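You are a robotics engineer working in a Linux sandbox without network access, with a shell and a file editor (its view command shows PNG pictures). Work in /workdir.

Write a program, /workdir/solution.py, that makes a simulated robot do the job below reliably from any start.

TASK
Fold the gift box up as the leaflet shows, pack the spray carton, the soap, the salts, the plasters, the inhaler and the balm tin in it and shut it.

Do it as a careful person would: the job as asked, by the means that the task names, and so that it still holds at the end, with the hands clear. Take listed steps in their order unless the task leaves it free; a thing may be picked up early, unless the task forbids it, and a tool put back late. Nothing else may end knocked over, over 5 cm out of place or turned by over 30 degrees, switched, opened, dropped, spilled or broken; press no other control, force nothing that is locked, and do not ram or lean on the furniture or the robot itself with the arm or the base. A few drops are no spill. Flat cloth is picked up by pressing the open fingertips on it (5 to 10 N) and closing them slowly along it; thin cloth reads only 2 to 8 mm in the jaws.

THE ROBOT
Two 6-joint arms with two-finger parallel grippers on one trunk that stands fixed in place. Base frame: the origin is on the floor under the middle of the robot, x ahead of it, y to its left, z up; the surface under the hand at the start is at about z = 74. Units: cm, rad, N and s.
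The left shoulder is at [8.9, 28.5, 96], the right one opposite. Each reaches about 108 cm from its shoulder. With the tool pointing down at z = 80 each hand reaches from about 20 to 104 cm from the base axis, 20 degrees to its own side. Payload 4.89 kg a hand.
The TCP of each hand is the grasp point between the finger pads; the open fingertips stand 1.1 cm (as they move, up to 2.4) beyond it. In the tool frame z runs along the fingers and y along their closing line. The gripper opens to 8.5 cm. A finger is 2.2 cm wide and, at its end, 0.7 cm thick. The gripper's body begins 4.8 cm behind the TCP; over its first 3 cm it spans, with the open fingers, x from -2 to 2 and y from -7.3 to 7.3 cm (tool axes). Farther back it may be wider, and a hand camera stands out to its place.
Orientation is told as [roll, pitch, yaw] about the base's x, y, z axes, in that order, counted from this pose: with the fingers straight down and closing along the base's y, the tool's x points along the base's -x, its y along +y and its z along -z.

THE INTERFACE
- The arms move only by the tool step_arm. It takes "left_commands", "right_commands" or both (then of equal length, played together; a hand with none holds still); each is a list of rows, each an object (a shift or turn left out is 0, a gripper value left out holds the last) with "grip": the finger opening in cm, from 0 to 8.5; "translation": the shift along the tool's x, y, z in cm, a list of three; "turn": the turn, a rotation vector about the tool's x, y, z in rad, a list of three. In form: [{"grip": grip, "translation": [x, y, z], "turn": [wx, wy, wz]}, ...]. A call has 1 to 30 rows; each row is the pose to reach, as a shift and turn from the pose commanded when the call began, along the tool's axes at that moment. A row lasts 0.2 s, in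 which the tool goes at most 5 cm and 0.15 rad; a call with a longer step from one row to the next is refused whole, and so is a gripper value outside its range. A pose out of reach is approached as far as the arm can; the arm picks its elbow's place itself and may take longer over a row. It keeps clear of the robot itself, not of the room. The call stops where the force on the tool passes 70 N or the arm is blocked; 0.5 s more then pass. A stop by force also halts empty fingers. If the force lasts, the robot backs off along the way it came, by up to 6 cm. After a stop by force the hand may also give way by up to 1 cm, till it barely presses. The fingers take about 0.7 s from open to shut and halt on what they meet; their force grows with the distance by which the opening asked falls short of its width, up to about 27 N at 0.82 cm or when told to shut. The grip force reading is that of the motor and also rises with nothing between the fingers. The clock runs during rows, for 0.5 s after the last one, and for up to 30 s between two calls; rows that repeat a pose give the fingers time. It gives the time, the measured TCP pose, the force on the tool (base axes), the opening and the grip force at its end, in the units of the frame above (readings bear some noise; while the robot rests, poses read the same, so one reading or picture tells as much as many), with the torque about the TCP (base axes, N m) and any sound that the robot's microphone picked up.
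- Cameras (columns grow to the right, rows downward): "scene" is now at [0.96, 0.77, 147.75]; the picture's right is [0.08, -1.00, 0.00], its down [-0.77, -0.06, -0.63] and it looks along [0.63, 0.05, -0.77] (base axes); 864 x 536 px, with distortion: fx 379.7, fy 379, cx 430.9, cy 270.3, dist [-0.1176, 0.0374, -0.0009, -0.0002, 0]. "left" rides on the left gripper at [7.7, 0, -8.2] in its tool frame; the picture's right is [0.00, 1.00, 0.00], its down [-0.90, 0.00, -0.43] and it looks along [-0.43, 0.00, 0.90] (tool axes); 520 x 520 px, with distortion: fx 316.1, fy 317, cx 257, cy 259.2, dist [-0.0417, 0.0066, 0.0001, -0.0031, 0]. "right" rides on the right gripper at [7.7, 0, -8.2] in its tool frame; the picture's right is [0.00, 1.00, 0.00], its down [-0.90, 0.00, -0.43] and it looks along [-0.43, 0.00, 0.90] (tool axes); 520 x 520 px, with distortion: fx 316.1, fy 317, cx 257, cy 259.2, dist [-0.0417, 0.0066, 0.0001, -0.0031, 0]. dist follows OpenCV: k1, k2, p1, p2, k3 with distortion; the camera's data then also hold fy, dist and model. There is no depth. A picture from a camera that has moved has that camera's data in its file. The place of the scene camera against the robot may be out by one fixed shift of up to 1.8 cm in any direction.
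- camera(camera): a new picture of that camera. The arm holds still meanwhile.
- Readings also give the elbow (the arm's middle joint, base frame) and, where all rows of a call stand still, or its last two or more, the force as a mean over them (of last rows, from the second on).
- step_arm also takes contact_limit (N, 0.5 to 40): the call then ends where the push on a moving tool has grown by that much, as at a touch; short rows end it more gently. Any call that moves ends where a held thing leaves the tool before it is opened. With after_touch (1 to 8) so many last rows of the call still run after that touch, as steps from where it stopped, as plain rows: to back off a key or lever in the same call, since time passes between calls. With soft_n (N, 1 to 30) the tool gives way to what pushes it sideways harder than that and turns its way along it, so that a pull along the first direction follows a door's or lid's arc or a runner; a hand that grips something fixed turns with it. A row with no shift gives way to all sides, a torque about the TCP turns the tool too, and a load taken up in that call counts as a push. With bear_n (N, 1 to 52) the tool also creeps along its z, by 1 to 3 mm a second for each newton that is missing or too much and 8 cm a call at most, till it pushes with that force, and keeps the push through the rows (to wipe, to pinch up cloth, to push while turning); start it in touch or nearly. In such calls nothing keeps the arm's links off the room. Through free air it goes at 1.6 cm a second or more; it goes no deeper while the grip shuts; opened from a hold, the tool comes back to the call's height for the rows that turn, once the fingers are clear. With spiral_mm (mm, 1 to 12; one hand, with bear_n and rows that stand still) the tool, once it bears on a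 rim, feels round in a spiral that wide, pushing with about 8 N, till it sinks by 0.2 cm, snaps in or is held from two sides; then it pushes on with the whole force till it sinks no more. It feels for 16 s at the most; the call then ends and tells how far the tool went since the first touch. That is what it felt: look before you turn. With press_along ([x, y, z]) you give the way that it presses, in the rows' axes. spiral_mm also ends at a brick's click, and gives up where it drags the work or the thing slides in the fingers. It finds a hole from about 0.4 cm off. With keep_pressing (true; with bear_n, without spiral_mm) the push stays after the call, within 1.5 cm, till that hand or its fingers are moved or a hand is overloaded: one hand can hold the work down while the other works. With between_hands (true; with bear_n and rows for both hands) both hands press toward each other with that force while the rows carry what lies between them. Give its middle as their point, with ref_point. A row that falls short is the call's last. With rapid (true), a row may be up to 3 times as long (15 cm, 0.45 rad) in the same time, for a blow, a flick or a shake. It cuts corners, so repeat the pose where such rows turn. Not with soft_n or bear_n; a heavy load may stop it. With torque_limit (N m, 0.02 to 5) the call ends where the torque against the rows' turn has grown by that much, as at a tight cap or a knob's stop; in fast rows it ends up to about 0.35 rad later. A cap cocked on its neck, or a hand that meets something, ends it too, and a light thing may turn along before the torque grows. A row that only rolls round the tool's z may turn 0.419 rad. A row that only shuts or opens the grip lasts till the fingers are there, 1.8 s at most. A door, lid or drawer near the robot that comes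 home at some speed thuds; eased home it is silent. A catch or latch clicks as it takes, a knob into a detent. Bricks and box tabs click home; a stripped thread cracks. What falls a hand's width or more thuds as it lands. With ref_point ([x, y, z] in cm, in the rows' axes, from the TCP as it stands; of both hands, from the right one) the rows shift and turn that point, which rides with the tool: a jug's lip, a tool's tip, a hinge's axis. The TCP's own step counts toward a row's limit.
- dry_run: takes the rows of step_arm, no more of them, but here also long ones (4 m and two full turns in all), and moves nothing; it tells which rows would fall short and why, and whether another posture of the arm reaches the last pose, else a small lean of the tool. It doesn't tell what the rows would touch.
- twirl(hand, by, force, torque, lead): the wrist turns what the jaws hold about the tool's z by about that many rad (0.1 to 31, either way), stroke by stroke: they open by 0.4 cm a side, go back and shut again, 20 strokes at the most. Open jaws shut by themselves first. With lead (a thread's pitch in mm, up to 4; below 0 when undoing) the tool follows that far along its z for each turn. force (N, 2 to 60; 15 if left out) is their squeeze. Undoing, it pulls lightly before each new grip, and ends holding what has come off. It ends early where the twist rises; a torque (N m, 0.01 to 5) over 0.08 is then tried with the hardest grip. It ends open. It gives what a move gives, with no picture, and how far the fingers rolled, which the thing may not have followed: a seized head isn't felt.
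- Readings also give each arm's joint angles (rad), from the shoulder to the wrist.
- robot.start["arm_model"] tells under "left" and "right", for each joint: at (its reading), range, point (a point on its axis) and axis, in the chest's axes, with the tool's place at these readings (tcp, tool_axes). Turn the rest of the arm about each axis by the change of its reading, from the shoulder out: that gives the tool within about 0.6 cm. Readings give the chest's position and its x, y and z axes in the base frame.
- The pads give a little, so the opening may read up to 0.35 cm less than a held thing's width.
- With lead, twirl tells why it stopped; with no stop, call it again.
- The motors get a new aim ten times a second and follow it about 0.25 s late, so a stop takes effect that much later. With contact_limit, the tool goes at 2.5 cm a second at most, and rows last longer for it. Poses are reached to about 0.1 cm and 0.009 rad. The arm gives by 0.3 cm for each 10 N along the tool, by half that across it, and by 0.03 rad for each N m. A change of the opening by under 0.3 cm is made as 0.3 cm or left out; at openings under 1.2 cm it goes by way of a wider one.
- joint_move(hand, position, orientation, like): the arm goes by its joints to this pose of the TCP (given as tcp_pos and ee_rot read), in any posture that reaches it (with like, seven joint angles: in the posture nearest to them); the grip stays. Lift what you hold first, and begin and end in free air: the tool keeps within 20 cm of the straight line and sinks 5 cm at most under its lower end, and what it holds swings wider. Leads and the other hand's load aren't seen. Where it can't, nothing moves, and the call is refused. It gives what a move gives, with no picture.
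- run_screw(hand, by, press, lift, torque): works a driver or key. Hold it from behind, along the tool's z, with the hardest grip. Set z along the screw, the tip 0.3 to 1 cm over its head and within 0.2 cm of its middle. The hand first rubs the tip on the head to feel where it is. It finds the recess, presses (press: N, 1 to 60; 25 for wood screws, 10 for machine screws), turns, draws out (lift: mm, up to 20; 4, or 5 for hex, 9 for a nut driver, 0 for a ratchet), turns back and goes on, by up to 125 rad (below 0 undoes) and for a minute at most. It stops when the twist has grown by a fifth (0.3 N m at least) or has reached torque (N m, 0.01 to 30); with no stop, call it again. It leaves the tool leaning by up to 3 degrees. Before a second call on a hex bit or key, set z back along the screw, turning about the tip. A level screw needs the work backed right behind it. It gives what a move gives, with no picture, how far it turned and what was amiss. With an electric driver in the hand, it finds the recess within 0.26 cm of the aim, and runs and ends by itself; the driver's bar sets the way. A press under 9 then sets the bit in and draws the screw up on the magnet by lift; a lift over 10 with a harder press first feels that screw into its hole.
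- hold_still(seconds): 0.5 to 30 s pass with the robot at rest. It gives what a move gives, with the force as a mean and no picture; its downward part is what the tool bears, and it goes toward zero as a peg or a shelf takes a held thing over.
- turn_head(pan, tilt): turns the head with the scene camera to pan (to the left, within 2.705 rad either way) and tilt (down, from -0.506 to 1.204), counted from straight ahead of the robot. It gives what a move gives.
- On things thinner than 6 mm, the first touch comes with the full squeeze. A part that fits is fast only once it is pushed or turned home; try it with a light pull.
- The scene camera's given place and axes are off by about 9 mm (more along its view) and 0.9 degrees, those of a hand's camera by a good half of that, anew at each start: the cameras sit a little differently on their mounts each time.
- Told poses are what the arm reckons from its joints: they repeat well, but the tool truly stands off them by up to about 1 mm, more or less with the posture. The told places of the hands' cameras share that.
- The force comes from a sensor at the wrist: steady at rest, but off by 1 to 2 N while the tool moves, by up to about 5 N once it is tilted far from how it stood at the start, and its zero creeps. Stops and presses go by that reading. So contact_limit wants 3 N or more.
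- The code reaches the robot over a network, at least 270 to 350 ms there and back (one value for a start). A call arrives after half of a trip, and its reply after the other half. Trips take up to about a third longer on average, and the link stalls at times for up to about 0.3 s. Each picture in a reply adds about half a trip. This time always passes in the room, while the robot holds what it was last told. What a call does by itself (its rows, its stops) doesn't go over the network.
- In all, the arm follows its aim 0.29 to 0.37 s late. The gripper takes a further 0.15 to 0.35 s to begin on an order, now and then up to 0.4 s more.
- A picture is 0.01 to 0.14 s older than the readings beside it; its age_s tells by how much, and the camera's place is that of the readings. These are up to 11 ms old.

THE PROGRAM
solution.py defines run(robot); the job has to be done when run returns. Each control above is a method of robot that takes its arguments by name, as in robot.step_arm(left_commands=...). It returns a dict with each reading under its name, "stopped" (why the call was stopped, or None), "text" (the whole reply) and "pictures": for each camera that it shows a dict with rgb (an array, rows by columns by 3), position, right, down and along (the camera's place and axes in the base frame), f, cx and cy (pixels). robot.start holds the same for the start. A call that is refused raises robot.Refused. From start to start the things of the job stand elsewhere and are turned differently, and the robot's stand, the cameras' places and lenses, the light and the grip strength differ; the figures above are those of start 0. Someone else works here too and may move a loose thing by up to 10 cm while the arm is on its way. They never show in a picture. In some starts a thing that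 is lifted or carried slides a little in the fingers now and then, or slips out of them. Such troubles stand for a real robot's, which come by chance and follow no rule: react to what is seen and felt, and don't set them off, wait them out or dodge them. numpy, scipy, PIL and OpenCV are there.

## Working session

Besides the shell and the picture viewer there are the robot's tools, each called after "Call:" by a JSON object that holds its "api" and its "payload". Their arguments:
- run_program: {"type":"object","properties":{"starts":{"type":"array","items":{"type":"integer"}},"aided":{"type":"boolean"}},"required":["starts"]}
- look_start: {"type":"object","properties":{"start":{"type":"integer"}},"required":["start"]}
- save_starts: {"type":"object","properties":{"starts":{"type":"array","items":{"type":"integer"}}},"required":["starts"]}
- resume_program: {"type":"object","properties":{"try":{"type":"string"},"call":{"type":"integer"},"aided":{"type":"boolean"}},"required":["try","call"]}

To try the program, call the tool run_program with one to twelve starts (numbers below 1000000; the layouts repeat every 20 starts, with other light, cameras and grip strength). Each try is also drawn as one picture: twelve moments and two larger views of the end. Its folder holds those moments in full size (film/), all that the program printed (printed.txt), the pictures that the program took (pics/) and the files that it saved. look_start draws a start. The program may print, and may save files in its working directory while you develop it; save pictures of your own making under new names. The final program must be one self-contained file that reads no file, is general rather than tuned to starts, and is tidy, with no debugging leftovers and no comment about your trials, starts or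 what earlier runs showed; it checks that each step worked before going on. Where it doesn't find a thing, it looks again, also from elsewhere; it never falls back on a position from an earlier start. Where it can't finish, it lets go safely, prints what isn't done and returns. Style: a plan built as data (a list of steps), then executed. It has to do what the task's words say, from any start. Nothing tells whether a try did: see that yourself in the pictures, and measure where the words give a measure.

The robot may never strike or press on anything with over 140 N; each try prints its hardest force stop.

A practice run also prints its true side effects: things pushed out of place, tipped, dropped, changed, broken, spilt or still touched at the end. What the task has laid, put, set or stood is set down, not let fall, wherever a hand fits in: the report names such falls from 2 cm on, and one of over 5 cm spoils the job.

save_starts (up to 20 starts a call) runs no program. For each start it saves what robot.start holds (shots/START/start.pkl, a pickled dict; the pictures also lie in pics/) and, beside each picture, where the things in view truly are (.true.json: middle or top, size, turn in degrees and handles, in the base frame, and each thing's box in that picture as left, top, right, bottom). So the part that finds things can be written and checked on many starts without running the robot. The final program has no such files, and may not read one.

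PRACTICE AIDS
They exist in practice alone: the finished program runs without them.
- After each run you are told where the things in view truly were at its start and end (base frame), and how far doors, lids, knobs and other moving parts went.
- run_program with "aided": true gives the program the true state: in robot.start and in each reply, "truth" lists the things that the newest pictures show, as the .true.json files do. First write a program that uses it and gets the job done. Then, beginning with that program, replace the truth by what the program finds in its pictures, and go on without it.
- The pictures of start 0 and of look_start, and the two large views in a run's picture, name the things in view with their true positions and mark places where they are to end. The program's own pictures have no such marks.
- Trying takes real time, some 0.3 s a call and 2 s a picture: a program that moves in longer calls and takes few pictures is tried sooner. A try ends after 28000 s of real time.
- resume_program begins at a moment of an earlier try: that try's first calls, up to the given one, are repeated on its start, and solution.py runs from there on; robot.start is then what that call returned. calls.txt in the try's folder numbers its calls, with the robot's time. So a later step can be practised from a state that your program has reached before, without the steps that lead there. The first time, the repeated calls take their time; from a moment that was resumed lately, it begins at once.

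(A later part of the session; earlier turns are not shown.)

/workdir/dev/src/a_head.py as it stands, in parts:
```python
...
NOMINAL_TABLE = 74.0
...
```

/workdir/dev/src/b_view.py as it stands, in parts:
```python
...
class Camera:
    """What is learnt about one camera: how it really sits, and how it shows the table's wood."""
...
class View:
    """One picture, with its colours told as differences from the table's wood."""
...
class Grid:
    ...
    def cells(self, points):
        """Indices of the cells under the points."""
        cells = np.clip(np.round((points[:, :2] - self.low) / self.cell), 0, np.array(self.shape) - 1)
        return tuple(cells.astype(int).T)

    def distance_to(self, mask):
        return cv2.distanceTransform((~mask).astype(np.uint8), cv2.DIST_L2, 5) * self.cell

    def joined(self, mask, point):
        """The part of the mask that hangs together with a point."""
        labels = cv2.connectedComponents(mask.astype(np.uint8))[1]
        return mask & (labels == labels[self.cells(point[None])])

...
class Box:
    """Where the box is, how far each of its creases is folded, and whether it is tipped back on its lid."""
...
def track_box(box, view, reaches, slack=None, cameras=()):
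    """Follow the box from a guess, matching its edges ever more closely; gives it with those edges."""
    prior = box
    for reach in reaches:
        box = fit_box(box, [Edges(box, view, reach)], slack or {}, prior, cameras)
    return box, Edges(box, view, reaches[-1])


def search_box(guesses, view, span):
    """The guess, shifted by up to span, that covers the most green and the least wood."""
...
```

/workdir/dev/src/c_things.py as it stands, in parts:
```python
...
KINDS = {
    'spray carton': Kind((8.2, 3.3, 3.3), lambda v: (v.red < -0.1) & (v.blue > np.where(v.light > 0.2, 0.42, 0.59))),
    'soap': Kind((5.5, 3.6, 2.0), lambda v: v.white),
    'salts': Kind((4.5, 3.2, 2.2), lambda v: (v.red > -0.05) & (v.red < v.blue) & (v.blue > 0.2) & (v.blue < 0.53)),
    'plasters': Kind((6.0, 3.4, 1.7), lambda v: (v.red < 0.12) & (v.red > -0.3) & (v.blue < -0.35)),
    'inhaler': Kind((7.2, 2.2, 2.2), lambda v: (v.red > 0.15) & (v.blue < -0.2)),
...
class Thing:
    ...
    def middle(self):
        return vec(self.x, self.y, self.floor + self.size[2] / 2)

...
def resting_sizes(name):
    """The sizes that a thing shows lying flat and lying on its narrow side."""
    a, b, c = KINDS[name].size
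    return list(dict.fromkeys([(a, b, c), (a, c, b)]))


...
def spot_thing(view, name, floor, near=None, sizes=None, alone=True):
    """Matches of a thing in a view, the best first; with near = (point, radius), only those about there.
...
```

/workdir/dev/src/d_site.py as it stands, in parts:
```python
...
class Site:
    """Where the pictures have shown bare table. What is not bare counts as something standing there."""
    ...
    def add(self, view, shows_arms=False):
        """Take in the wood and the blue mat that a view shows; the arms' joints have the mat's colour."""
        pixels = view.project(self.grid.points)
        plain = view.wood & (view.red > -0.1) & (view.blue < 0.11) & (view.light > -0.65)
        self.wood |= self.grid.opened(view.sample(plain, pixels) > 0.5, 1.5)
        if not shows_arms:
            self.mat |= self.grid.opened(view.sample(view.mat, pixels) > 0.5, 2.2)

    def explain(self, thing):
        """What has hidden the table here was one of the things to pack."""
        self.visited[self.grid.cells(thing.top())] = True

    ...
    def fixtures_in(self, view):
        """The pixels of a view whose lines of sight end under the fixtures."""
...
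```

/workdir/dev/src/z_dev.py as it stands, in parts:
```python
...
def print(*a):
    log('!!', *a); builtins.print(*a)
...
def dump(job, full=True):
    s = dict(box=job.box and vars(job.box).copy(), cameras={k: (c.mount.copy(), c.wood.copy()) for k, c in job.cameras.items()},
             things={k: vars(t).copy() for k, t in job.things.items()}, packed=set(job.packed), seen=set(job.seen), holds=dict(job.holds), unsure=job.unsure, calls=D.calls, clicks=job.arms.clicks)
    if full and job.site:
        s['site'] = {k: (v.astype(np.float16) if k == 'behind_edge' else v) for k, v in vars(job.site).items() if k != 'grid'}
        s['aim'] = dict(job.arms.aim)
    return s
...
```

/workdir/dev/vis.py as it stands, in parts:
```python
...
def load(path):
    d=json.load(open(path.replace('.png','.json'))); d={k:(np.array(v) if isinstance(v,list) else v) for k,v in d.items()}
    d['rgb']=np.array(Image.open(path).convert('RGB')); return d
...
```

```bash
cd /workdir/dev; cat src/a_head.py src/c_things.py src/e_arms.py src/k_plan.py
```

```text
"""Fold the gift box up from its flat blank, pack the six things in it and shut it.

Box frame: u runs along the long creases, away from the robot; v runs from the front wall
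toward the lid; z is the height over the table. Lengths are in cm, angles in degrees.
"""
import math
import re
from dataclasses import astuple, dataclass, replace

import cv2
import numpy as np
from scipy.spatial.transform import Rotation

UP = np.array([0.0, 0.0, 1.0])
HANDS = ('left', 'right')
SIDES = {'left': 1, 'right': -1}
NOMINAL_TABLE = 74.0


class Trouble(Exception):
    """A step did not work."""


# A picture that shows nothing of use can also leave a fit without a solution.
FAILURES = (Trouble, ValueError, cv2.error)


def other_hand(hand):
    return HANDS[1 - HANDS.index(hand)]


def vec(*values):
    return np.array(values, float)


def unit(v):
    return np.asarray(v, float) / np.linalg.norm(v)


def sin(degrees):
    return math.sin(math.radians(degrees))


def cos(degrees):
    return math.cos(math.radians(degrees))


def turn(axis, degrees):
    """Rotation matrix about a unit axis."""
    return cv2.Rodrigues(np.asarray(axis, float) * math.radians(degrees))[0]


def wrap(degrees, period=360.0):
    return (degrees + period / 2) % period - period / 2


def frame(z, x):
    """Tool axes with the fingers along z and the camera on the side of x."""
    z = unit(z)
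    x = unit(x - z * np.dot(x, z))
    return np.column_stack([x, np.cross(z, x), z])


def upright(yaw):
    """Tool axes with the fingers straight down; at yaw 0 the camera is toward the robot."""
    return frame(-UP, vec(-cos(yaw), -sin(yaw), 0))


def yaw_of(axes):
    return math.degrees(math.atan2(-axes[1, 0], -axes[0, 0]))


def shifted(pose, shift):
    return pose[0] + shift, pose[1]


def tip_reach(opening):
    """How far the fingertips stand beyond the TCP."""
    return float(np.interp(opening, [0, 2, 4, 6, 8.5], [2.4, 2.35, 2.15, 1.8, 1.1]))


def pose_at(tip, axes, opening=0.0):
    """The TCP pose that puts the point between the fingertips at tip."""
    return tip - axes[:, 2] * tip_reach(opening), axes


def robust_fit(residuals, start, prior, sigma, rounds=4):
    """Gauss-Newton with Cauchy weights and a Gaussian prior."""
    x = np.array(start, float)
    for _ in range(rounds):
        r = residuals(x)
        jacobian = np.column_stack([(residuals(x + step) - r) * 1e3 for step in np.diag(sigma) * 1e-3])
        weighted = jacobian.T / (1 + r * r)
        x -= sigma * np.linalg.solve(weighted @ jacobian + np.eye(len(x)), weighted @ r + (x - prior) / sigma)
    return x


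# ---------------------------------------------------------------- the things to pack

@dataclass(frozen=True)
class Kind:
    size: tuple
    colour: object
    is_tin: bool = False


KINDS = {
    'spray carton': Kind((8.2, 3.3, 3.3), lambda v: (v.red < -0.1) & (v.blue > np.where(v.light > 0.2, 0.42, 0.59))),
    'soap': Kind((5.5, 3.6, 2.0), lambda v: v.white),
    'salts': Kind((4.5, 3.2, 2.2), lambda v: (v.red > -0.05) & (v.red < v.blue) & (v.blue > 0.2) & (v.blue < 0.53)),
    'plasters': Kind((6.0, 3.4, 1.7), lambda v: (v.red < 0.12) & (v.red > -0.3) & (v.blue < -0.35)),
    'inhaler': Kind((7.2, 2.2, 2.2), lambda v: (v.red > 0.15) & (v.blue < -0.2)),
    'balm tin': Kind((3.7, 3.7, 1.8), lambda v: (v.red > 0.36) & (v.blue > -0.1) & (v.blue < 0.34), True),
}


@dataclass
class Thing:
    """A thing as it rests: yaw is the way of its length, size its length, width and height."""
    name: str
    x: float
    y: float
    yaw: float
    floor: float
    size: tuple
    score: float = 0.0

    def middle(self):
        return vec(self.x, self.y, self.floor + self.size[2] / 2)

    def distance(self, other):
        return math.hypot(self.x - other.x, self.y - other.y)

    def painted(self):
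        return solid(self.name, self.size, painted=True) @ turn(UP, self.yaw).T + self.middle()

    def blocks(self, points):
        local = (points - self.middle()) @ turn(UP, self.yaw)
        return bool(np.any(np.all(abs(local[:, :2]) < np.divide(self.size[:2], 2), 1)
                           & (local[:, 2] < self.size[2] / 2 + 0.4)))

    def top(self):
        """Points that cover its top face."""
        a, b = np.meshgrid(*[np.linspace(-s / 2, s / 2, int(s / 0.2) + 2) for s in self.size[:2]])
        points = np.column_stack([a.ravel(), b.ravel(), np.full(a.size, self.size[2] / 2)])
        if KINDS[self.name].is_tin:
            points = points[np.hypot(points[:, 0], points[:, 1]) < self.size[0] / 2 + 0.1]
        return points @ turn(UP, self.yaw).T + self.middle()

    def is_in(self, view):
        """Whether the view shows it at this place."""
        pixels = view.project(self.top())[None]
        own = KINDS[self.name].colour(view) | view.glare | view.white
        return view.sample(own, pixels).mean() > 0.3 and view.sample(view.card, pixels).mean() < 0.3


def solid(name, size, painted=False):
    """Corner points of a thing about its middle, or of its coloured part: of the tin that is only the lid."""
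    if KINDS[name].is_tin:
        ring = [(cos(a), sin(a)) for a in range(0, 360, 15)]
        if size[0] == size[1]:
            return np.array([(a, b, c) for a, b in ring for c in (0.05 if painted else -1, 1)]) * size / 2
        return np.array([(a, c, b) for a, b in ring for c in (-1, 1)]) * size / 2
    return np.array([(a, b, c) for a in (-1, 1) for b in (-1, 1) for c in (-1, 1)]) * size / 2


def resting_sizes(name):
    """The sizes that a thing shows lying flat and lying on its narrow side."""
    a, b, c = KINDS[name].size
    return list(dict.fromkeys([(a, b, c), (a, c, b)]))


def blobs(view, name, colour, scale, near):
    """Outlines of the patches that have the colour and about a thing's area, at scale pixels a cm."""
    kernel = cv2.getStructuringElement(cv2.MORPH_ELLIPSE, (int(scale * 0.25) * 2 + 1,) * 2)
    a, b, c = KINDS[name].size
    off_fixtures = cv2.morphologyEx((colour & ~view.fixtures).astype(np.uint8), cv2.MORPH_OPEN, kernel)
    for mask in (colour, off_fixtures, colour | view.glare, ~(view.wood | view.card)):
        closed = cv2.morphologyEx(mask.astype(np.uint8), cv2.MORPH_CLOSE, kernel)
        closed = cv2.morphologyEx(closed, cv2.MORPH_OPEN, np.ones((3, 3), np.uint8))
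        for contour in cv2.findContours(closed, cv2.RETR_LIST, cv2.CHAIN_APPROX_NONE)[0]:
            hull = cv2.convexHull(contour)
            area = cv2.contourArea(hull)
            if not 0.2 * b * c < area / scale ** 2 < 4 * a * b or area < 25:
                continue
            if near is not None and np.linalg.norm(hull[:, 0].mean(0) - near[0]) > near[1] * scale:
                continue
            left, top, width, height = cv2.boundingRect(hull)
            if colour[top:top + height, left:left + width].sum() < 0.2 * area:
                continue
            ring = np.vstack([hull[:, 0], hull[:1, 0]]).astype(float)
            run = np.concatenate([[0], np.cumsum(np.linalg.norm(np.diff(ring, axis=0), axis=1))])
            stops = np.linspace(0, run[-1], 60, endpoint=False)
            yield np.column_stack([np.interp(stops, run, ring[:, 0]), np.interp(stops, run, ring[:, 1])])


def outside_by(outline, corners):
    """How far each outline point lies outside the hull of the corners, in pixels."""
    hull = corners[cv2.convexHull(corners.astype(np.float32), returnPoints=False)[:, 0]]
    sides = np.roll(hull, -1, 0) - hull
    normals = sides[:, ::-1] * (1, -1) / (np.linalg.norm(sides, axis=1, keepdims=True) + 1e-9)
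    return np.max(outline @ normals.T - np.sum(hull * normals, 1), 1)


def fit_outline(view, outline, corners_at, start, sigma):
    """Fit a solid's pose to an outline; gives the pose and the share of the outline and area that agree."""
    scale = view.focal[0] / np.linalg.norm(corners_at(start).mean(0) - view.pose()[0])
    noise = math.hypot(0.7, 0.06 * scale)
    values = start
    for slack in (3 * noise, noise):
        def residuals(x):
            gaps = outside_by(outline, view.project(corners_at(x)))
            return (gaps - np.clip(gaps.mean(), -1.3, 0.7)) / slack
        values = robust_fit(residuals, values, start, sigma, 5)
    agree = np.mean(1 / (1 + (residuals(values) / 1.8) ** 4))
    areas = [cv2.contourArea(cv2.convexHull(p.astype(np.float32))) for p in (outline, view.project(corners_at(values)))]
    return values, agree * min(1.0, 1.2 * min(areas) / max(areas))


def fit_thing(view, outline, name, floor, size, shown):
    """The ways in which a thing, or the shown ones of its corners, may fit an outline."""
    plan = view.on_level(view.pose()[0] + view.rays(outline), floor + 0.7 * size[2])[:, :2]
    (x, y), (a, b), yaw = cv2.minAreaRect(plan.astype(np.float32))
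    if 0.5 * size[0] < max(a, b) < 3 * size[0]:
        yaw += 0 if a > b else 90
        for first in (yaw, yaw + 90) if max(a, b) < 1.5 * min(a, b) else (yaw,):
            pose, score = fit_outline(view, outline, lambda p: Thing(name, *p, floor, size).painted()[shown],
                                      vec(x, y, first), vec(1, 1, 20))
            yield Thing(name, *pose, floor, size, score)


def spot_thing(view, name, floor, near=None, sizes=None, alone=True):
    """Matches of a thing in a view, the best first; with near = (point, radius), only those about there.

    A thing that lies alone has to have the table or the card round it. A tin that lies upside down shows a white disc.
    """
    eye, axes = view.pose()
    aim = near[0] if near else view.on_level(eye + axes[:, 2], floor)
    scale = view.focal[0] / np.linalg.norm(aim - eye)
    kind, matches = KINDS[name], []
    looks = [(kind.colour(view), sizes or [kind.size], slice(None))]
    if kind.is_tin and kind.size in (sizes or ()):
        looks.append((view.white, [kind.size], slice(1, None, 2)))
    for colour, possible_sizes, shown in looks:
        for outline in blobs(view, name, colour, scale, near and (view.project(aim), near[1])):
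            outward = outline - outline.mean(0)
            beside = outline + outward / np.linalg.norm(outward, axis=1, keepdims=True) * 0.7 * scale
            on_table = view.sample(view.wood | view.card | view.mat, beside[None]).mean() if alone else 1.0
            if on_table < 0.3 or not view.shows(outline, 2).all():
                continue
            for size in possible_sizes:
                trust = min(1.0, 0.6 + 0.45 * on_table) * (1.0 if size == kind.size else 0.92)
                matches += [replace(thing, score=thing.score * trust)
                            for thing in fit_thing(view, outline, name, floor, size, shown)]
    distinct = []
    for thing in sorted(matches, key=lambda match: -match.score):
        if all(thing.distance(other) > 3 for other in distinct):
            distinct.append(thing)
    return distinct


# ---------------------------------------------------------------- the arms

def spaced(start, poses, step):
    """The way from start through the poses, cut into steps that fit in one row each."""
    way = []
    for (a, a_axes), (b, b_axes) in zip([start] + poses, poses):
        twist = Rotation.from_matrix(a_axes.T @ b_axes).as_rotvec()
        count = math.ceil(max(np.linalg.norm(b - a) / step, np.linalg.norm(twist) / 0.1, 1e-6))
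        way += [(a + (b - a) * share, a_axes @ Rotation.from_rotvec(twist * share).as_matrix())
                for share in np.arange(1, count + 1) / count]
    return way


def within_reach(hand, pose):
    """A pose with the fingers down, drawn in toward the arm's base if the arm is too short for it."""
    place, axes = pose
    outward = place - vec(6, SIDES[hand] * 42, place[2])
    reach = np.interp(place[2], (72, 85, 100, 115), (92.3, 91.2, 87.3, 80))
    return place - outward * max(0.0, 1 - reach / np.linalg.norm(outward)), axes


class Arms:
    """Leads the hands through poses, each a place of the TCP and the tool's axes in the base frame."""

    def __init__(self, robot):
        self.robot, self.reading = robot, dict(robot.start)
        self.aim = {hand: self.pose(hand) for hand in HANDS}
        self.carrying = False
        self.clicks = 0

    def call(self, control, **arguments):
        try:
            reply = getattr(self.robot, control)(**arguments)
        except self.robot.Refused as refusal:
            raise Trouble(f'refused: {refusal}') from refusal
        self.reading.update(reply)
        self.clicks += sum(line.count('click') for line in reply['text'].splitlines() if line.startswith('heard'))
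        return reply

    def pose(self, hand):
        turned = Rotation.from_euler('xyz', self.reading[hand + '_ee_rot']).as_matrix()
        return vec(*self.reading[hand + '_tcp_pos']), turned @ upright(0)

    def force(self, hand):
        return vec(*self.reading[hand + '_force'])

    def opening(self, hand):
        return self.reading[hand + '_grip_width']

    def tip(self, hand):
        place, axes = self.pose(hand)
        return place + axes[:, 2] * tip_reach(self.opening(hand))

    def rows(self, hand, poses, grip):
        place, axes = self.aim[hand]
        return [{'translation': ((to - place) @ axes).tolist(),
                 'turn': Rotation.from_matrix(axes.T @ to_axes).as_rotvec().tolist(),
                 **({} if grip is None else {'grip': float(grip)})} for to, to_axes in poses]

    def reaches(self, hand, pose):
        reply = self.call('dry_run', **{hand + '_commands': self.rows(hand, [pose], None)})
        return 'would fall short' not in reply['text']

    def play(self, ways, step=4.0, grip=None, touch=None):
        """Lead the hands along their ways together. With touch (N), tells whether they stopped at one."""
        options = {'contact_limit': touch} if touch else {}
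        for _ in range(20):
            ways = {hand: spaced(self.aim[hand], list(way), step) for hand, way in ways.items()}
            count = max(map(len, ways.values()))
            ways = {hand: way + way[-1:] * (count - len(way)) for hand, way in ways.items()}
            commands = {hand + '_commands': self.rows(hand, way[:30], grip) for hand, way in ways.items()}
            reply = self.call('step_arm', **commands, **options)
            stop = reply['stopped']
            for hand, way in ways.items():
                fell_short = stop or f'{hand} hand out of reach' in reply['text']
                self.aim[hand] = self.pose(hand) if fell_short else way[:30][-1]
            if 'would meet the other arm' in reply['text']:
                raise Trouble("the arms are in each other's way")
            if not stop:
                done = 30
            elif 'held thing' in stop:
                if self.carrying:
                    raise Trouble('it has slipped out of the fingers')
                done = int(re.search(r'row (\d+)', stop).group(1)) - 1
            elif touch:
                return True
            else:
                raise Trouble(stop)
            if done >= count:
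                return False
            ways = {hand: way[done:] for hand, way in ways.items()}
        raise Trouble('the hand does not get on')

    def go(self, hand, *poses, **options):
        return self.play({hand: poses}, **options)

    def shift(self, hand, *shifts, **options):
        return self.go(hand, *[shifted(self.aim[hand], shift) for shift in shifts], **options)

    def grip(self, hand, opening):
        self.call('step_arm', **{hand + '_commands': [{'grip': float(opening)}]})
        return self.opening(hand)

    def wait(self, seconds):
        self.call('hold_still', seconds=seconds)

    def settle(self, hand):
        """In free air, take the measured pose as the one that later moves count from."""
        self.wait(0.5)
        self.aim[hand] = self.pose(hand)

    def slide(self, hand, shift, force):
        """Shift the fingertips while they press on what they touch, as far as nothing is in the way."""
        start = self.aim[hand]
        rows = self.rows(hand, [start] * 4 + spaced(start, [shifted(start, shift)], 0.25), None)
        self.call('step_arm', **{hand + '_commands': rows}, bear_n=force, contact_limit=force + 10)
        self.aim[hand] = self.pose(hand)

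    def press(self, hand, force):
        """Press down, and keep pressing until the hand is next moved."""
        down = (-UP @ self.aim[hand][1]).tolist()
        self.call('step_arm', **{hand + '_commands': [{}] * 5}, bear_n=force, keep_pressing=True, press_along=down)
        self.aim[hand] = self.pose(hand)
        return self.force(hand)[2]


# ---------------------------------------------------------------- the plan

@dataclass(frozen=True)
class Step:
    title: str
    action: object
    arguments: tuple = ()
    tries: int = 5


PLAN = [
    Step('find the blank', survey),
    Step('find the things', find_things),
    Step('make room round the blank', make_room),
    Step('fold the near side up', bend, ('near side', ON_BASE_FRONT, 153, 15, 75)),
    Step('fold the far side up', bend, ('far side', ON_BASE_FRONT, 153, 15, 75)),
    Step('fold the far back ear in', swing_ear, ('far back ear',)),
    Step('fold the near back ear in', swing_ear, ('near back ear',)),
    Step('fold the near front ear in', swing_ear, ('near front ear',)),
    Step('fold the far front ear in', swing_ear, ('far front ear',)),
    Step('square the far side', square_side, ('far side',)),
    Step('square the near side', square_side, ('near side',)),
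    Step('raise the front wall', raise_front),
    Step('roll the inner wall over', roll_inner_wall),
    Step('click the tabs home', click_tabs),
    Step('fold the back wall up', fold_back_wall),
    Step('fold the far wing in', bend, ('far wing', ON_LID, 174, 4, 88)),
    Step('fold the near wing in', bend, ('near wing', ON_LID, 174, 4, 88)),
    Step('fold the flap in', bend, ('flap', ON_LID, 103, 0.5, 42)),
    Step('stand the box on its base', stand_box),
    Step('pack the spray carton', pack, ('spray carton',), tries=8),
    Step('pack the soap', pack, ('soap',), tries=8),
    Step('pack the salts', pack, ('salts',), tries=8),
    Step('pack the plasters', pack, ('plasters',), tries=8),
    Step('pack the inhaler', pack, ('inhaler',), tries=8),
    Step('pack the balm tin', pack, ('balm tin',), tries=8),
    Step('shut the lid', shut),
]


def recover(job):
    """Set down what is carried, and lift both hands clear."""
    try:
        if job.load:
            let_go(job)
    except FAILURES as trouble:
        print(trouble)
    for hand in HANDS if job.box else ():
        try:
            job.holds.pop(hand, None)
            job.rise(hand)
            job.arms.settle(hand)
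        except Trouble as trouble:
            print(trouble)


def attempt(job, step):
    for _ in range(step.tries):
        try:
            step.action(job, *step.arguments)
            return True
        except FAILURES as trouble:
            print(f'{step.title}: {trouble}')
            recover(job)
    return False


def run(robot):
    job = Job(robot)
    for index, step in enumerate(PLAN):
        if not attempt(job, step):
            print('Not done:', '; '.join(step.title for step in PLAN[index:]))
            return
```

```bash
cd /workdir/dev; cat t_back.py; cat t_ph.py; cat off.py; sed -n '/^class Grid/,/^class /p' src/b_view.py | head -70; ls /workdir; ls /workdir/runs 2>/dev/null | tail -5
```

```text
from off import *
ims=[]
for d in sorted(glob.glob('/workdir/runs/08[0267]*')):
    r=d.split('/')[-1]; o=[]
    for k in (1,24):
        try: j=state(r,k)
        except Exception as e: continue
        s=j.site; g=s.grid
        wood=g.joined(s.wood,s.middle); cols=wood.any(0)&(abs(g.points[0,:,1]-j.box.y)<45)
        far=np.where(wood,s.behind_edge,0).max(0)[cols]
        o.append(np.percentile(far,[10,50,70,85,95,100]).round(0))
    print(r,'edge %.1f'%(15-s.behind_edge[0,257]),'box %.0f'%(j.box.x-15+s.behind_edge[0,257]),*o)
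    if len(ims)<12 and '08'+r[2] in('086','087'): ims.append(np.dstack([s.wood*200,s.mat*200,(s.fixtures()*9)]).astype(np.uint8)[::-1,::-1][::2,::2,[1,0,2]])
cv2.imwrite('/tmp/a.png',np.vstack([np.hstack(ims[i:i+4]) for i in (0,4,8)]))
from off import *
d=rdir(sys.argv[1]); name=sys.argv[2]
cams={'scene': Camera(1.5, 1.2), 'left': Camera(0.6, 0.6), 'right': Camera(0.6, 0.6)}
for f in sorted(glob.glob(d+'/pics/*.png'),key=lambda f:int(f.split('/')[-1].split('_')[0])):
    c=f.split('_')[-1][:-4]; v=View(load(f),cams[c])
    m=[t for t in spot_thing(v,name,74.0,sizes=resting_sizes(name))[:2] if t.score>0.55]
    if m: print(f.split('/')[-1],*['(%.0f,%.0f h%.1f s%.2f)'%(t.x,t.y,t.size[2],t.score) for t in m])
import sys,pickle,json,time,glob,zlib
for f in sorted(glob.glob('/workdir/dev/src/[a-j]_*.py')): exec(compile(open(f).read(),f,'exec'))
_z=open('/workdir/dev/src/z_dev.py').read(); exec(_z[_z.index('def true_box'):_z.index('_follow =')]); exec(_z[_z.index('def restore'):_z.index('_init =')])
from vis import load,sheet
np.set_printoptions(suppress=True,precision=2,linewidth=200)
D=type('D',(),dict(truth={},calls=0))
def rdir(r): return sorted(glob.glob('/workdir/runs/%s*'%r),key=len)[0]
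def looks(r):
    out=[]
    with open(rdir(r)+'/looks.pkl','rb') as f:
        while True:
            try: out.append(pickle.load(f))
            except EOFError: break
    fs=sorted(glob.glob(rdir(r)+'/pics/*.png'),key=lambda f:int(f.split('/')[-1].split('_')[0]))[-len(out):]
    for l,f in zip(out,fs): assert l['camera'] in f; l['pic']=load(f)
    return out
def fake(state):
    j=Job.__new__(Job); j.cameras={'scene': Camera(1.5, 1.2), 'left': Camera(0.6, 0.6), 'right': Camera(0.6, 0.6)}; j.arms=type('A',(),{})(); j.site=None
    restore(j,state); return j
def state(r,k): return fake(pickle.loads(zlib.decompress(open(rdir(r)+'/state%02d.z'%k,'rb').read())))
def overlay(pic,view,box=None,edges=None,things=(),text='',s=1):
    im=cv2.resize((255*(pic['rgb']/255.)**0.8).astype(np.uint8),None,fx=s,fy=s,interpolation=cv2.INTER_CUBIC)
    P=lambda p:np.round(((p+0.5)*s-0.5)*16).astype(np.int32)
    if box:
        for f in box.faces():
            q=view.project(np.vstack([np.linspace(a,b,8) for a,b in zip(f,np.roll(f,-1,0))]))
            for a,b in zip(q,q[1:]):
                if min(a.min(),b.min())>-900: cv2.line(im,P(a),P(b),(255,0,255),1,cv2.LINE_AA,4)
    if edges:
        for p in edges.target: cv2.circle(im,P(p),24,(255,255,0),-1,cv2.LINE_AA,4)
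        for p in edges.missed if hasattr(edges,'missed') else (): cv2.circle(im,P(p),24,(255,0,0),-1,cv2.LINE_AA,4)
    for t in things:
        c=t if isinstance(t,np.ndarray) else t.painted()
        cv2.polylines(im,[P(cv2.convexHull(view.project(c).astype(np.float32))[:,0])],True,(0,255,255),1,cv2.LINE_AA,4)
    cv2.putText(im,text,(4,14),0,0.45,(255,255,255),1); return im
class Grid:
    """Square cells over the table."""

    def __init__(self, low, high, cell, z):
        self.low, self.cell = np.asarray(low, float), cell
        x, y = np.meshgrid(*[np.arange(a, b, cell) for a, b in zip(low, high)], indexing='ij')
        self.points = np.dstack([x, y, np.full_like(x, z)])
        self.shape = x.shape

    def paint(self, polygons):
        mask = np.zeros(self.shape, np.uint8)
        for polygon in polygons:
            cells = (polygon[:, :2] - self.low) / self.cell
            cv2.fillPoly(mask, [np.round(cells[:, ::-1] * 16).astype(np.int32)], 1, shift=4)
        return mask > 0

    def cells(self, points):
        """Indices of the cells under the points."""
        cells = np.clip(np.round((points[:, :2] - self.low) / self.cell), 0, np.array(self.shape) - 1)
        return tuple(cells.astype(int).T)

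    def distance_to(self, mask):
        return cv2.distanceTransform((~mask).astype(np.uint8), cv2.DIST_L2, 5) * self.cell

    def joined(self, mask, point):
        """The part of the mask that hangs together with a point."""
        labels = cv2.connectedComponents(mask.astype(np.uint8))[1]
        return mask & (labels == labels[self.cells(point[None])])

    def opened(self, mask, width):
        """The mask without its parts that are narrower than width."""
        kernel = np.ones((int(width / self.cell / 2) * 2 + 1,) * 2, np.uint8)
        return cv2.morphologyEx(mask.astype(np.uint8), cv2.MORPH_OPEN, kernel) > 0


# ---------------------------------------------------------------- the box

CARD = 0.3
TO_ROBOT, TO_FRONT, TO_BACK = (-1, 0, 0), (0, -1, 0), (0, 1, 0)


class Panel:
__pycache__
dev
pics
runs
shots
solution.py
start0
091_start1607
091_start1711
091_start1814
091_start1915
091_start2019
```

```bash
cd /workdir/dev; python3 - <<'E'
import re
def sub(f,a,b):
    s=open('src/'+f).read(); assert s.count(a)==1,(f,a,s.count(a)); open('src/'+f,'w').write(s.replace(a,b))
sub('d_site.py','''    def explain(self, thing):
''','''    def admits(self, thing):
        """Whether a match lies on the table, with room for a hand between it and the wall behind."""
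        table, cell = self.grid.joined(self.wood, self.middle), self.grid.cells(thing.middle()[None])
        depth = np.percentile(np.max(self.behind_edge * table, 0)[table.any(0)], 80)
        return bool(self.grid.distance_to(table)[cell] < 8 and -2 < self.behind_edge[cell] < depth - 10)

    def explain(self, thing):
''')
E
ls /workdir/runs/091_start1814 /workdir/runs/091_start1814/pics | head -40
cat > t_adm.py <<'E'
from off import *
from multiprocessing import Pool
def one(d):
    cams={'scene': Camera(1.5, 1.2), 'left': Camera(0.6, 0.6), 'right': Camera(0.6, 0.6)}
    fs=sorted(glob.glob(d+'/pics/*.png'),key=lambda f:int(f.split('/')[-1].split('_')[0]))
    f0=[f for f in fs if 'scene' in f][0]
    v=View(load(f0),cams['scene'])
    guesses = [Box(60, 0, yaw, side, NOMINAL_TABLE, {}) for yaw in range(-60, 61, 4) for side in (1, -1)]
    box, edges = track_box(search_box(guesses, v, 28), v, (2.5, 1.5, 0.8, 0.4), cameras=[v.camera])
    site=Site(box,v); site.add(v); out=[]; ds=[]
    for i,f in enumerate(fs):
        c=f.split('_')[-1][:-4]; v=View(load(f),cams[c]); site.add(v,shows_arms=c=='scene')
        if i<9: continue
        if i%10==0 or i==9:
            table=site.grid.joined(site.wood,site.middle)
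            ds.append(np.percentile(np.max(site.behind_edge*table,0)[table.any(0)],[60,80,90]).round(0))
        if c!='scene' and i%2 and '1814' not in d: continue
        v.fixtures=site.fixtures_in(v)
        for name in KINDS:
            for t in spot_thing(v,name,74.0,sizes=resting_sizes(name))[:3 if c=='scene' else 1]:
                if t.score>(0.4 if c=='scene' else 0.8):
                    cell=site.grid.cells(t.middle()[None]); dist=site.grid.distance_to(site.grid.joined(site.wood,site.middle))[cell][0]
                    out.append((f.split('/')[-1],name,t.x,t.y,t.score,site.admits(t),site.behind_edge[cell][0],dist))
    return d,ds,out,site.wood
if __name__=='__main__':
    cv2.setNumThreads(1)
    dirs=sorted(sum([glob.glob('/workdir/runs/%s*'%r) for r in sys.argv[1:]],[]))
    res=Pool(4).map(one,dirs,1); pickle.dump(res,open('/tmp/adm.pkl','wb'))
    for d,ds,out,w in res:
        ok=[o for o in out if o[5]]
        print(d.split('/')[-1],'depth',ds[0],ds[-1],'ok',len(ok),'behind %.0f..%.0f dist<=%.1f'%(min(o[6] for o in ok),max(o[6] for o in ok),max(o[7] for o in ok)))
        for o in [o for o in out if not o[5]][:6]: print('    no: %s %s (%.0f,%.0f) s%.2f %s behind %.0f dist %.0f'%o)
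E
nproc; time python3 t_adm.py 088 089 091
```

```text
/workdir/runs/091_start1814:
calls.txt
film
film.png
pics
printed.txt
solution.py

/workdir/runs/091_start1814/pics:
000_left.json
000_left.png
000_right.json
000_right.png
000_scene.json
000_scene.png
001_scene.json
001_scene.png
003_left.json
003_left.png
004_right.json
004_right.png
007_left.json
007_left.png
008_right.json
008_right.png
011_left.json
011_left.png
012_right.json
012_right.png
014_left.json
014_left.png
016_right.json
016_right.png
021_scene.json
021_scene.png
025_left.json
025_left.png
030_right.json
030_right.png
032_left.json
2
088_start108 depth [57. 60. 60.] [58. 60. 60.] ok 35 behind 7..44 dist<=2.0
088_start209 depth [60. 61. 61.] [61. 61. 61.] ok 47 behind 6..47 dist<=2.0
    no: 021_scene.png soap (90,-67) s0.58 False behind 55 dist 4
    no: 021_scene.png soap (110,64) s0.45 False behind 76 dist 27
088_start310 depth [55. 60. 60.] [60. 60. 61.] ok 34 behind 9..38 dist<=1.4
    no: 021_scene.png spray carton (119,-127) s0.51 False behind 68 dist 24
    no: 021_scene.png soap (41,-37) s0.47 False behind -4 dist 3
    no: 021_scene.png balm tin (119,-79) s0.87 False behind 68 dist 14
088_start412 depth [60. 60. 60.] [60. 60. 60.] ok 42 behind 2..42 dist<=1.8
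088_start513 depth [60. 62. 63.] [61. 64. 64.] ok 22 behind 10..47 dist<=1.9
    no: 021_scene.png balm tin (62,96) s0.73 False behind 24 dist 44
088_start616 depth [60. 60. 60.] [60. 60. 61.] ok 35 behind 10..43 dist<=1.5
    no: 021_scene.png balm tin (56,87) s0.86 False behind 24 dist 49
    no: 021_scene.png balm tin (108,-20) s0.73 False behind 78 dist 20
088_start717 depth [61. 61. 62.] [61. 61. 62.] ok 50 behind 4..37 dist<=2.0
    no: 021_scene.png balm tin (123,-95) s0.85 False behind 76 dist 23
089_start1002 depth [55. 61. 61.] [61. 62. 62.] ok 27 behind 9..38 dist<=1.8
    no: 022_scene.png inhaler (66,70) s0.59 False behind 35 dist 24
089_start1103 depth [60. 61. 61.] [60. 61. 61.] ok 41 behind 10..40 dist<=2.2
    no: 021_scene.png soap (102,92) s0.41 False behind 67 dist 45
    no: 021_scene.png inhaler (70,74) s0.58 False behind 34 dist 29
    no: 021_scene.png balm tin (59,96) s0.92 False behind 23 dist 44
    no: 021_scene.png balm tin (102,79) s0.76 False behind 66 dist 34
089_start1204 depth [59. 61. 61.] [60. 61. 62.] ok 37 behind 11..46 dist<=1.8
    no: 021_scene.png soap (104,84) s0.43 False behind 67 dist 44
089_start1305 depth [57. 59. 60.] [60. 60. 60.] ok 37 behind 3..42 dist<=1.9
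    no: 021_scene.png balm tin (109,-82) s0.53 False behind 68 dist 13
089_start1418 depth [57. 58. 58.] [58. 60. 60.] ok 30 behind 6..42 dist<=2.1
    no: 021_scene.png soap (131,-81) s0.82 False behind 64 dist 17
    no: 021_scene.png soap (128,61) s0.60 False behind 65 dist 21
    no: 021_scene.png balm tin (112,-61) s0.84 False behind 62 dist 2
089_start820 depth [59. 60. 61.] [60. 60. 61.] ok 33 behind 5..48 dist<=2.2
    no: 021_scene.png soap (115,-81) s0.51 False behind 82 dist 30
    no: 021_scene.png soap (100,18) s0.42 False behind 66 dist 6
    no: 021_scene.png balm tin (110,-5) s0.45 False behind 77 dist 25
089_start901 depth [58. 60. 60.] [59. 60. 61.] ok 35 behind 3..48 dist<=2.7
    no: 021_scene.png soap (127,-75) s0.57 False behind 70 dist 18
091_start1506 depth [59. 60. 60.] [59. 60. 60.] ok 33 behind 5..33 dist<=2.5
    no: 021_scene.png soap (145,6) s0.75 False behind 69 dist 14
    no: 021_scene.png soap (167,-88) s0.74 False behind 68 dist 27
    no: 021_scene.png balm tin (107,41) s0.63 False behind 61 dist 2
091_start1607 depth [59. 60. 60.] [60. 60. 60.] ok 46 behind 10..34 dist<=1.9
091_start1711 depth [59. 60. 60.] [59. 60. 60.] ok 36 behind 8..37 dist<=1.4
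    no: 021_scene.png soap (105,49) s0.69 False behind 75 dist 28
    no: 021_scene.png soap (95,-12) s0.44 False behind 65 dist 12
    no: 021_scene.png balm tin (22,-94) s0.64 False behind -9 dist 7
091_start1814 depth [58. 60. 61.] [60. 60. 61.] ok 49 behind 5..41 dist<=1.5
    no: 021_scene.png soap (82,80) s0.50 False behind 50 dist 44
    no: 021_scene.png soap (109,56) s0.42 False behind 76 dist 26
    no: 021_scene.png balm tin (102,44) s0.89 False behind 69 dist 12
    no: 021_scene.png balm tin (98,66) s0.85 False behind 65 dist 32
    no: 377_left.png balm tin (109,17) s0.87 False behind 77 dist 17
091_start1915 depth [60. 60. 61.] [60. 60. 61.] ok 37 behind 10..35 dist<=2.1
    no: 022_scene.png soap (116,68) s0.51 False behind 76 dist 27
    no: 022_scene.png balm tin (105,76) s0.89 False behind 66 dist 31
    no: 022_scene.png balm tin (121,-55) s0.54 False behind 75 dist 15
091_start2019 depth [60. 60. 61.] [60. 60. 61.] ok 48 behind 10..37 dist<=2.9
    no: 021_scene.png soap (63,92) s0.58 False behind 27 dist 55
    no: 021_scene.png soap (86,74) s0.58 False behind 50 dist 39
    no: 021_scene.png inhaler (60,89) s0.51 False behind 24 dist 54
    no: 021_scene.png balm tin (59,85) s0.81 False behind 22 dist 50
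    no: 021_scene.png balm tin (107,-75) s0.80 False behind 73 dist 13
real	3m40.844s
user	7m10.226s
sys	0m1.935s
```

```bash
cd /workdir/dev; python3 - <<'E'
import pickle,numpy as np
for d,ds,out,w in pickle.load(open('/tmp/adm.pkl','rb')):
    ok=[o for o in out if o[5]]
    print(d.split('/')[-1])
    for o in ok:
        if o[6]>35: print('    far: %s %s (%.0f,%.0f) s%.2f %s behind %.0f dist %.0f'%o)
    # hand matches that jump
    last={}
    for o in ok:
        if 'scene' in o[0]: continue
        if o[1] in last and np.hypot(o[2]-last[o[1]][2],o[3]-last[o[1]][3])>13 and int(o[0].split('_')[0])<250: print('    jump: %s %s (%.0f,%.0f) s%.2f'%o[:5],'from (%.0f,%.0f)'%last[o[1]][2:4])
        last[o[1]]=o
E
```

```text
088_start108
    far: 021_scene.png inhaler (86,-35) s0.92 True behind 44 dist 1
    far: 385_right.png inhaler (84,-34) s1.00 True behind 42 dist 0
    far: 419_right.png inhaler (84,-34) s0.97 True behind 43 dist 0
088_start209
    far: 021_scene.png balm tin (82,-64) s0.76 True behind 47 dist 0
    far: 147_right.png inhaler (70,-32) s0.99 True behind 35 dist 1
088_start310
    far: 015_left.png soap (81,21) s0.92 True behind 36 dist 1
    far: 021_scene.png soap (82,23) s0.97 True behind 37 dist 1
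    far: 021_scene.png balm tin (83,24) s0.78 True behind 38 dist 0
    far: 361_left.png soap (80,21) s0.93 True behind 35 dist 1
    far: 379_left.png soap (81,21) s0.83 True behind 36 dist 1
088_start412
    far: 021_scene.png soap (78,35) s0.93 True behind 37 dist 1
    far: 021_scene.png soap (83,22) s0.42 True behind 42 dist 1
    far: 021_scene.png balm tin (79,35) s0.40 True behind 38 dist 1
    far: 358_left.png soap (76,34) s0.99 True behind 36 dist 0
    far: 377_left.png soap (76,34) s0.95 True behind 36 dist 1
    far: 389_left.png soap (77,34) s0.99 True behind 36 dist 0
088_start513
    far: 014_left.png spray carton (74,38) s0.97 True behind 36 dist 2
    far: 021_scene.png plasters (81,-28) s0.99 True behind 43 dist 0
    far: 354_left.png soap (85,33) s0.93 True behind 47 dist 0
    far: 374_left.png soap (85,33) s1.00 True behind 47 dist 0
    far: 391_right.png plasters (83,-28) s0.91 True behind 44 dist 0
088_start616
    far: 021_scene.png inhaler (72,-45) s0.99 True behind 43 dist 0
    far: 375_right.png inhaler (72,-42) s0.91 True behind 43 dist 0
    far: 390_right.png inhaler (72,-41) s0.99 True behind 43 dist 0
    far: 410_right.png inhaler (72,-42) s0.98 True behind 43 dist 0
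088_start717
    far: 021_scene.png balm tin (74,23) s1.00 True behind 36 dist 0
    far: 028_left.png balm tin (76,22) s1.00 True behind 37 dist 1
    far: 159_left.png balm tin (75,22) s1.00 True behind 37 dist 0
    far: 353_left.png balm tin (75,22) s1.00 True behind 37 dist 0
    far: 388_right.png plasters (74,-48) s0.98 True behind 35 dist 1
    far: 466_left.png balm tin (75,22) s1.00 True behind 37 dist 0
089_start1002
    far: 022_scene.png soap (68,14) s0.52 True behind 38 dist 0
    far: 375_left.png salts (68,30) s0.99 True behind 38 dist 0
089_start1103
    far: 021_scene.png soap (75,-18) s0.46 True behind 40 dist 2
    far: 021_scene.png plasters (73,-27) s0.99 True behind 38 dist 2
    far: 045_right.png plasters (73,-27) s0.99 True behind 38 dist 2
    far: 147_right.png plasters (73,-27) s0.99 True behind 38 dist 2
    far: 197_right.png plasters (73,-27) s0.99 True behind 38 dist 2
    far: 415_right.png plasters (73,-27) s0.98 True behind 38 dist 2
089_start1204
    far: 015_left.png plasters (75,-35) s0.99 True behind 36 dist 1
    far: 021_scene.png spray carton (82,24) s0.98 True behind 44 dist 0
    far: 021_scene.png plasters (74,-33) s0.59 True behind 35 dist 0
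    far: 360_left.png spray carton (83,22) s0.99 True behind 45 dist 1
    far: 381_left.png spray carton (79,24) s0.99 True behind 41 dist 0
    far: 387_left.png spray carton (79,24) s0.92 True behind 41 dist 0
    far: 415_right.png inhaler (85,-34) s0.99 True behind 45 dist 0
    far: 434_right.png plasters (75,-33) s0.99 True behind 36 dist 0
    far: 434_right.png inhaler (86,-33) s0.93 True behind 46 dist 0
    far: 449_right.png inhaler (85,-34) s0.89 True behind 46 dist 0
    far: 457_right.png inhaler (84,-40) s1.00 True behind 45 dist 0
089_start1305
    far: 014_left.png balm tin (82,23) s1.00 True behind 40 dist 0
    far: 021_scene.png balm tin (85,22) s1.00 True behind 42 dist 0
    far: 160_left.png balm tin (82,23) s0.98 True behind 39 dist 0
    far: 169_left.png balm tin (82,23) s1.00 True behind 40 dist 0
    far: 210_left.png balm tin (82,23) s0.99 True behind 40 dist 0
    far: 239_left.png balm tin (82,23) s1.00 True behind 40 dist 0
    far: 363_left.png balm tin (82,23) s1.00 True behind 40 dist 0
    far: 382_left.png balm tin (82,24) s1.00 True behind 39 dist 0
    far: 467_left.png balm tin (82,24) s1.00 True behind 40 dist 0
    far: 473_left.png balm tin (82,23) s0.88 True behind 40 dist 0
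089_start1418
    far: 014_left.png balm tin (87,32) s1.00 True behind 37 dist 0
    far: 021_scene.png salts (92,-30) s1.00 True behind 42 dist 1
    far: 021_scene.png balm tin (88,33) s1.00 True behind 38 dist 1
    far: 136_left.png balm tin (87,32) s1.00 True behind 37 dist 0
    far: 178_left.png balm tin (86,31) s0.91 True behind 37 dist 0
    far: 248_left.png salts (89,-30) s0.99 True behind 39 dist 0
    far: 274_right.png salts (90,-30) s0.99 True behind 40 dist 1
    far: 336_left.png balm tin (87,31) s1.00 True behind 37 dist 0
    far: 377_right.png salts (91,-31) s0.99 True behind 41 dist 2
    far: 445_left.png balm tin (87,33) s0.99 True behind 38 dist 1
089_start820
    far: 041_right.png balm tin (73,21) s1.00 True behind 40 dist 0
    far: 050_right.png balm tin (73,21) s0.99 True behind 40 dist 0
    far: 091_right.png balm tin (74,22) s1.00 True behind 40 dist 1
    far: 117_right.png balm tin (73,22) s1.00 True behind 40 dist 0
    far: 162_left.png balm tin (72,23) s0.99 True behind 38 dist 0
    far: 380_left.png soap (81,26) s0.96 True behind 48 dist 1
    far: 380_left.png balm tin (74,23) s1.00 True behind 40 dist 0
    far: 432_right.png balm tin (73,22) s0.97 True behind 39 dist 0
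    far: 453_left.png balm tin (73,23) s1.00 True behind 40 dist 0
089_start901
    far: 021_scene.png soap (88,27) s0.97 True behind 44 dist 2
    far: 021_scene.png plasters (84,-32) s0.99 True behind 39 dist 2
    far: 021_scene.png balm tin (92,35) s1.00 True behind 48 dist 1
    far: 030_left.png soap (87,26) s0.92 True behind 43 dist 2
    far: 030_left.png balm tin (92,35) s1.00 True behind 47 dist 1
    far: 361_right.png plasters (83,-32) s0.97 True behind 38 dist 1
    far: 372_left.png soap (88,27) s0.86 True behind 43 dist 1
    far: 372_left.png balm tin (92,35) s1.00 True behind 47 dist 1
    far: 385_left.png soap (88,27) s0.85 True behind 43 dist 1
    far: 385_left.png balm tin (92,35) s1.00 True behind 47 dist 0
    far: 408_left.png soap (83,30) s0.99 True behind 38 dist 0
    far: 408_left.png balm tin (92,35) s1.00 True behind 47 dist 0
    far: 442_right.png plasters (83,-32) s0.99 True behind 38 dist 1
    far: 449_right.png plasters (83,-32) s0.80 True behind 38 dist 1
    far: 477_left.png balm tin (92,35) s1.00 True behind 47 dist 0
091_start1506
091_start1607
091_start1711
    far: 014_left.png inhaler (66,-36) s0.99 True behind 36 dist 1
    far: 021_scene.png inhaler (66,-37) s1.00 True behind 36 dist 1
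    far: 068_right.png inhaler (66,-36) s1.00 True behind 35 dist 0
    far: 132_left.png inhaler (67,-36) s0.87 True behind 36 dist 1
    far: 148_left.png inhaler (66,-36) s0.99 True behind 36 dist 1
    far: 183_left.png inhaler (67,-36) s0.99 True behind 36 dist 1
    far: 229_left.png inhaler (67,-36) s0.99 True behind 36 dist 1
    far: 244_left.png inhaler (67,-38) s0.97 True behind 37 dist 1
    far: 290_right.png inhaler (66,-36) s0.89 True behind 36 dist 0
    far: 354_left.png inhaler (66,-36) s0.95 True behind 36 dist 1
    far: 422_right.png inhaler (66,-36) s0.94 True behind 35 dist 0
    far: 426_right.png inhaler (66,-36) s0.96 True behind 35 dist 0
091_start1814
    far: 016_right.png plasters (69,-38) s1.00 True behind 38 dist 0
    far: 021_scene.png plasters (72,-37) s0.98 True behind 41 dist 0
    far: 030_right.png plasters (70,-38) s1.00 True behind 38 dist 0
    far: 037_right.png plasters (70,-38) s1.00 True behind 38 dist 0
    far: 046_right.png plasters (70,-38) s0.97 True behind 38 dist 0
    far: 297_right.png plasters (70,-38) s0.94 True behind 38 dist 0
    far: 395_right.png plasters (69,-37) s0.89 True behind 37 dist 0
    far: 397_right.png plasters (70,-37) s0.89 True behind 38 dist 0
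    far: 412_right.png plasters (69,-37) s0.84 True behind 37 dist 0
091_start1915
091_start2019
    far: 177_right.png soap (72,21) s0.88 True behind 37 dist 0
    far: 278_right.png soap (71,22) s0.97 True behind 36 dist 0
    far: 395_left.png soap (72,22) s0.99 True behind 37 dist 0
```

```bash
cd /workdir/runs/091_start1814; cat printed.txt | head -20; grep -n -i "stop\|force" calls.txt | tail -12 | cut -c1-260; tail -30 calls.txt | cut -c1-200; python3 - <<'E'
import json,glob
for f in sorted(glob.glob('pics/*.json'))[-14:]:
    j=json.load(open(f)); print(f,{k:j[k] for k in j if k in('position','along')})
E
```

```text
pack the balm tin: stopped in row 19 (left hand): the force on the tool passed its limit at 70 N (the readings are from after the stop); the commanded pose is now the measured one
pack the balm tin: stopped in row 4 (left hand): the force on the tool passed its limit at 85 N (the readings are from after the stop); the commanded pose is now the measured one
pack the balm tin: stopped in row 4 (left hand): the force on the tool passed its limit at 78 N (the readings are from after the stop); the commanded pose is now the measured one
pack the balm tin: stopped in row 3 (left hand): the force on the tool passed its limit at 86 N (the readings are from after the stop); the commanded pose is now the measured one
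pack the balm tin: stopped in row 3 (left hand): the force on the tool passed its limit at 98 N (the readings are from after the stop); the commanded pose is now the measured one
pack the balm tin: stopped in row 3 (left hand): the force on the tool passed its limit at 78 N (the readings are from after the stop); the commanded pose is now the measured one
pack the balm tin: stopped in row 4 (left hand): the force on the tool passed its limit at 94 N (the readings are from after the stop); the commanded pose is now the measured one
pack the balm tin: stopped in row 4 (left hand): the force on the tool passed its limit at 77 N (the readings are from after the stop); the commanded pose is now the measured one
Not done: pack the balm tin; shut the lid
406 974.6 s step_arm
407 975.7 s step_arm
408 977.0 s hold_still
409 978.2 s step_arm
410 979.6 s hold_still
411 981.0 s step_arm
412 982.1 s step_arm
413 983.5 s hold_still
414 984.6 s step_arm
415 985.9 s hold_still
416 987.5 s step_arm
417 988.6 s step_arm
418 990.1 s hold_still
419 991.2 s step_arm
420 992.6 s hold_still
421 994.1 s step_arm
422 995.3 s step_arm
423 996.6 s hold_still
424 997.8 s step_arm
425 999.1 s hold_still
426 1000.6 s step_arm
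427 1001.8 s step_arm
428 1003.1 s hold_still
429 1004.3 s step_arm
430 1005.6 s hold_still
431 1007.1 s step_arm
432 1008.2 s step_arm
433 1009.5 s hold_still
434 1010.7 s step_arm
435 1012.0 s hold_still
pics/397_right.json {'position': [56.83, -38.48, 92.34], 'along': [0.3249, -0.2833, -0.9024]}
pics/401_right.json {'position': [56.74, -38.64, 85.4], 'along': [0.3258, -0.2796, -0.9031]}
pics/404_right.json {'position': [46.02, -9.1, 93.96], 'along': [0.4228, 0.0882, -0.9019]}
pics/410_right.json {'position': [45.93, -9.07, 95.99], 'along': [0.4206, 0.084, -0.9034]}
pics/412_right.json {'position': [64.24, -37.28, 100.87], 'along': [0.4274, 0.0011, -0.904]}
pics/414_right.json {'position': [63.43, -41.03, 91.62], 'along': [0.3701, 0.218, -0.903]}
pics/418_right.json {'position': [63.35, -41.24, 84.58], 'along': [0.3696, 0.229, -0.9005]}
pics/421_right.json {'position': [38.39, -11.72, 91.95], 'along': [0.423, 0.0806, -0.9026]}
pics/426_right.json {'position': [38.29, -11.93, 94.91], 'along': [0.4227, 0.0845, -0.9023]}
pics/428_right.json {'position': [31.92, -39.58, 101.03], 'along': [0.4344, 0.0045, -0.9007]}
pics/431_right.json {'position': [30.07, -38.25, 91.88], 'along': [0.4171, -0.0717, -0.9061]}
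pics/435_right.json {'position': [30.0, -38.35, 84.75], 'along': [0.4303, -0.0726, -0.8998]}
pics/439_right.json {'position': [41.7, 3.43, 92.36], 'along': [0.0873, -0.4204, -0.9032]}
pics/444_right.json {'position': [41.86, 3.16, 95.13], 'along': [0.0795, -0.419, -0.9045]}
```

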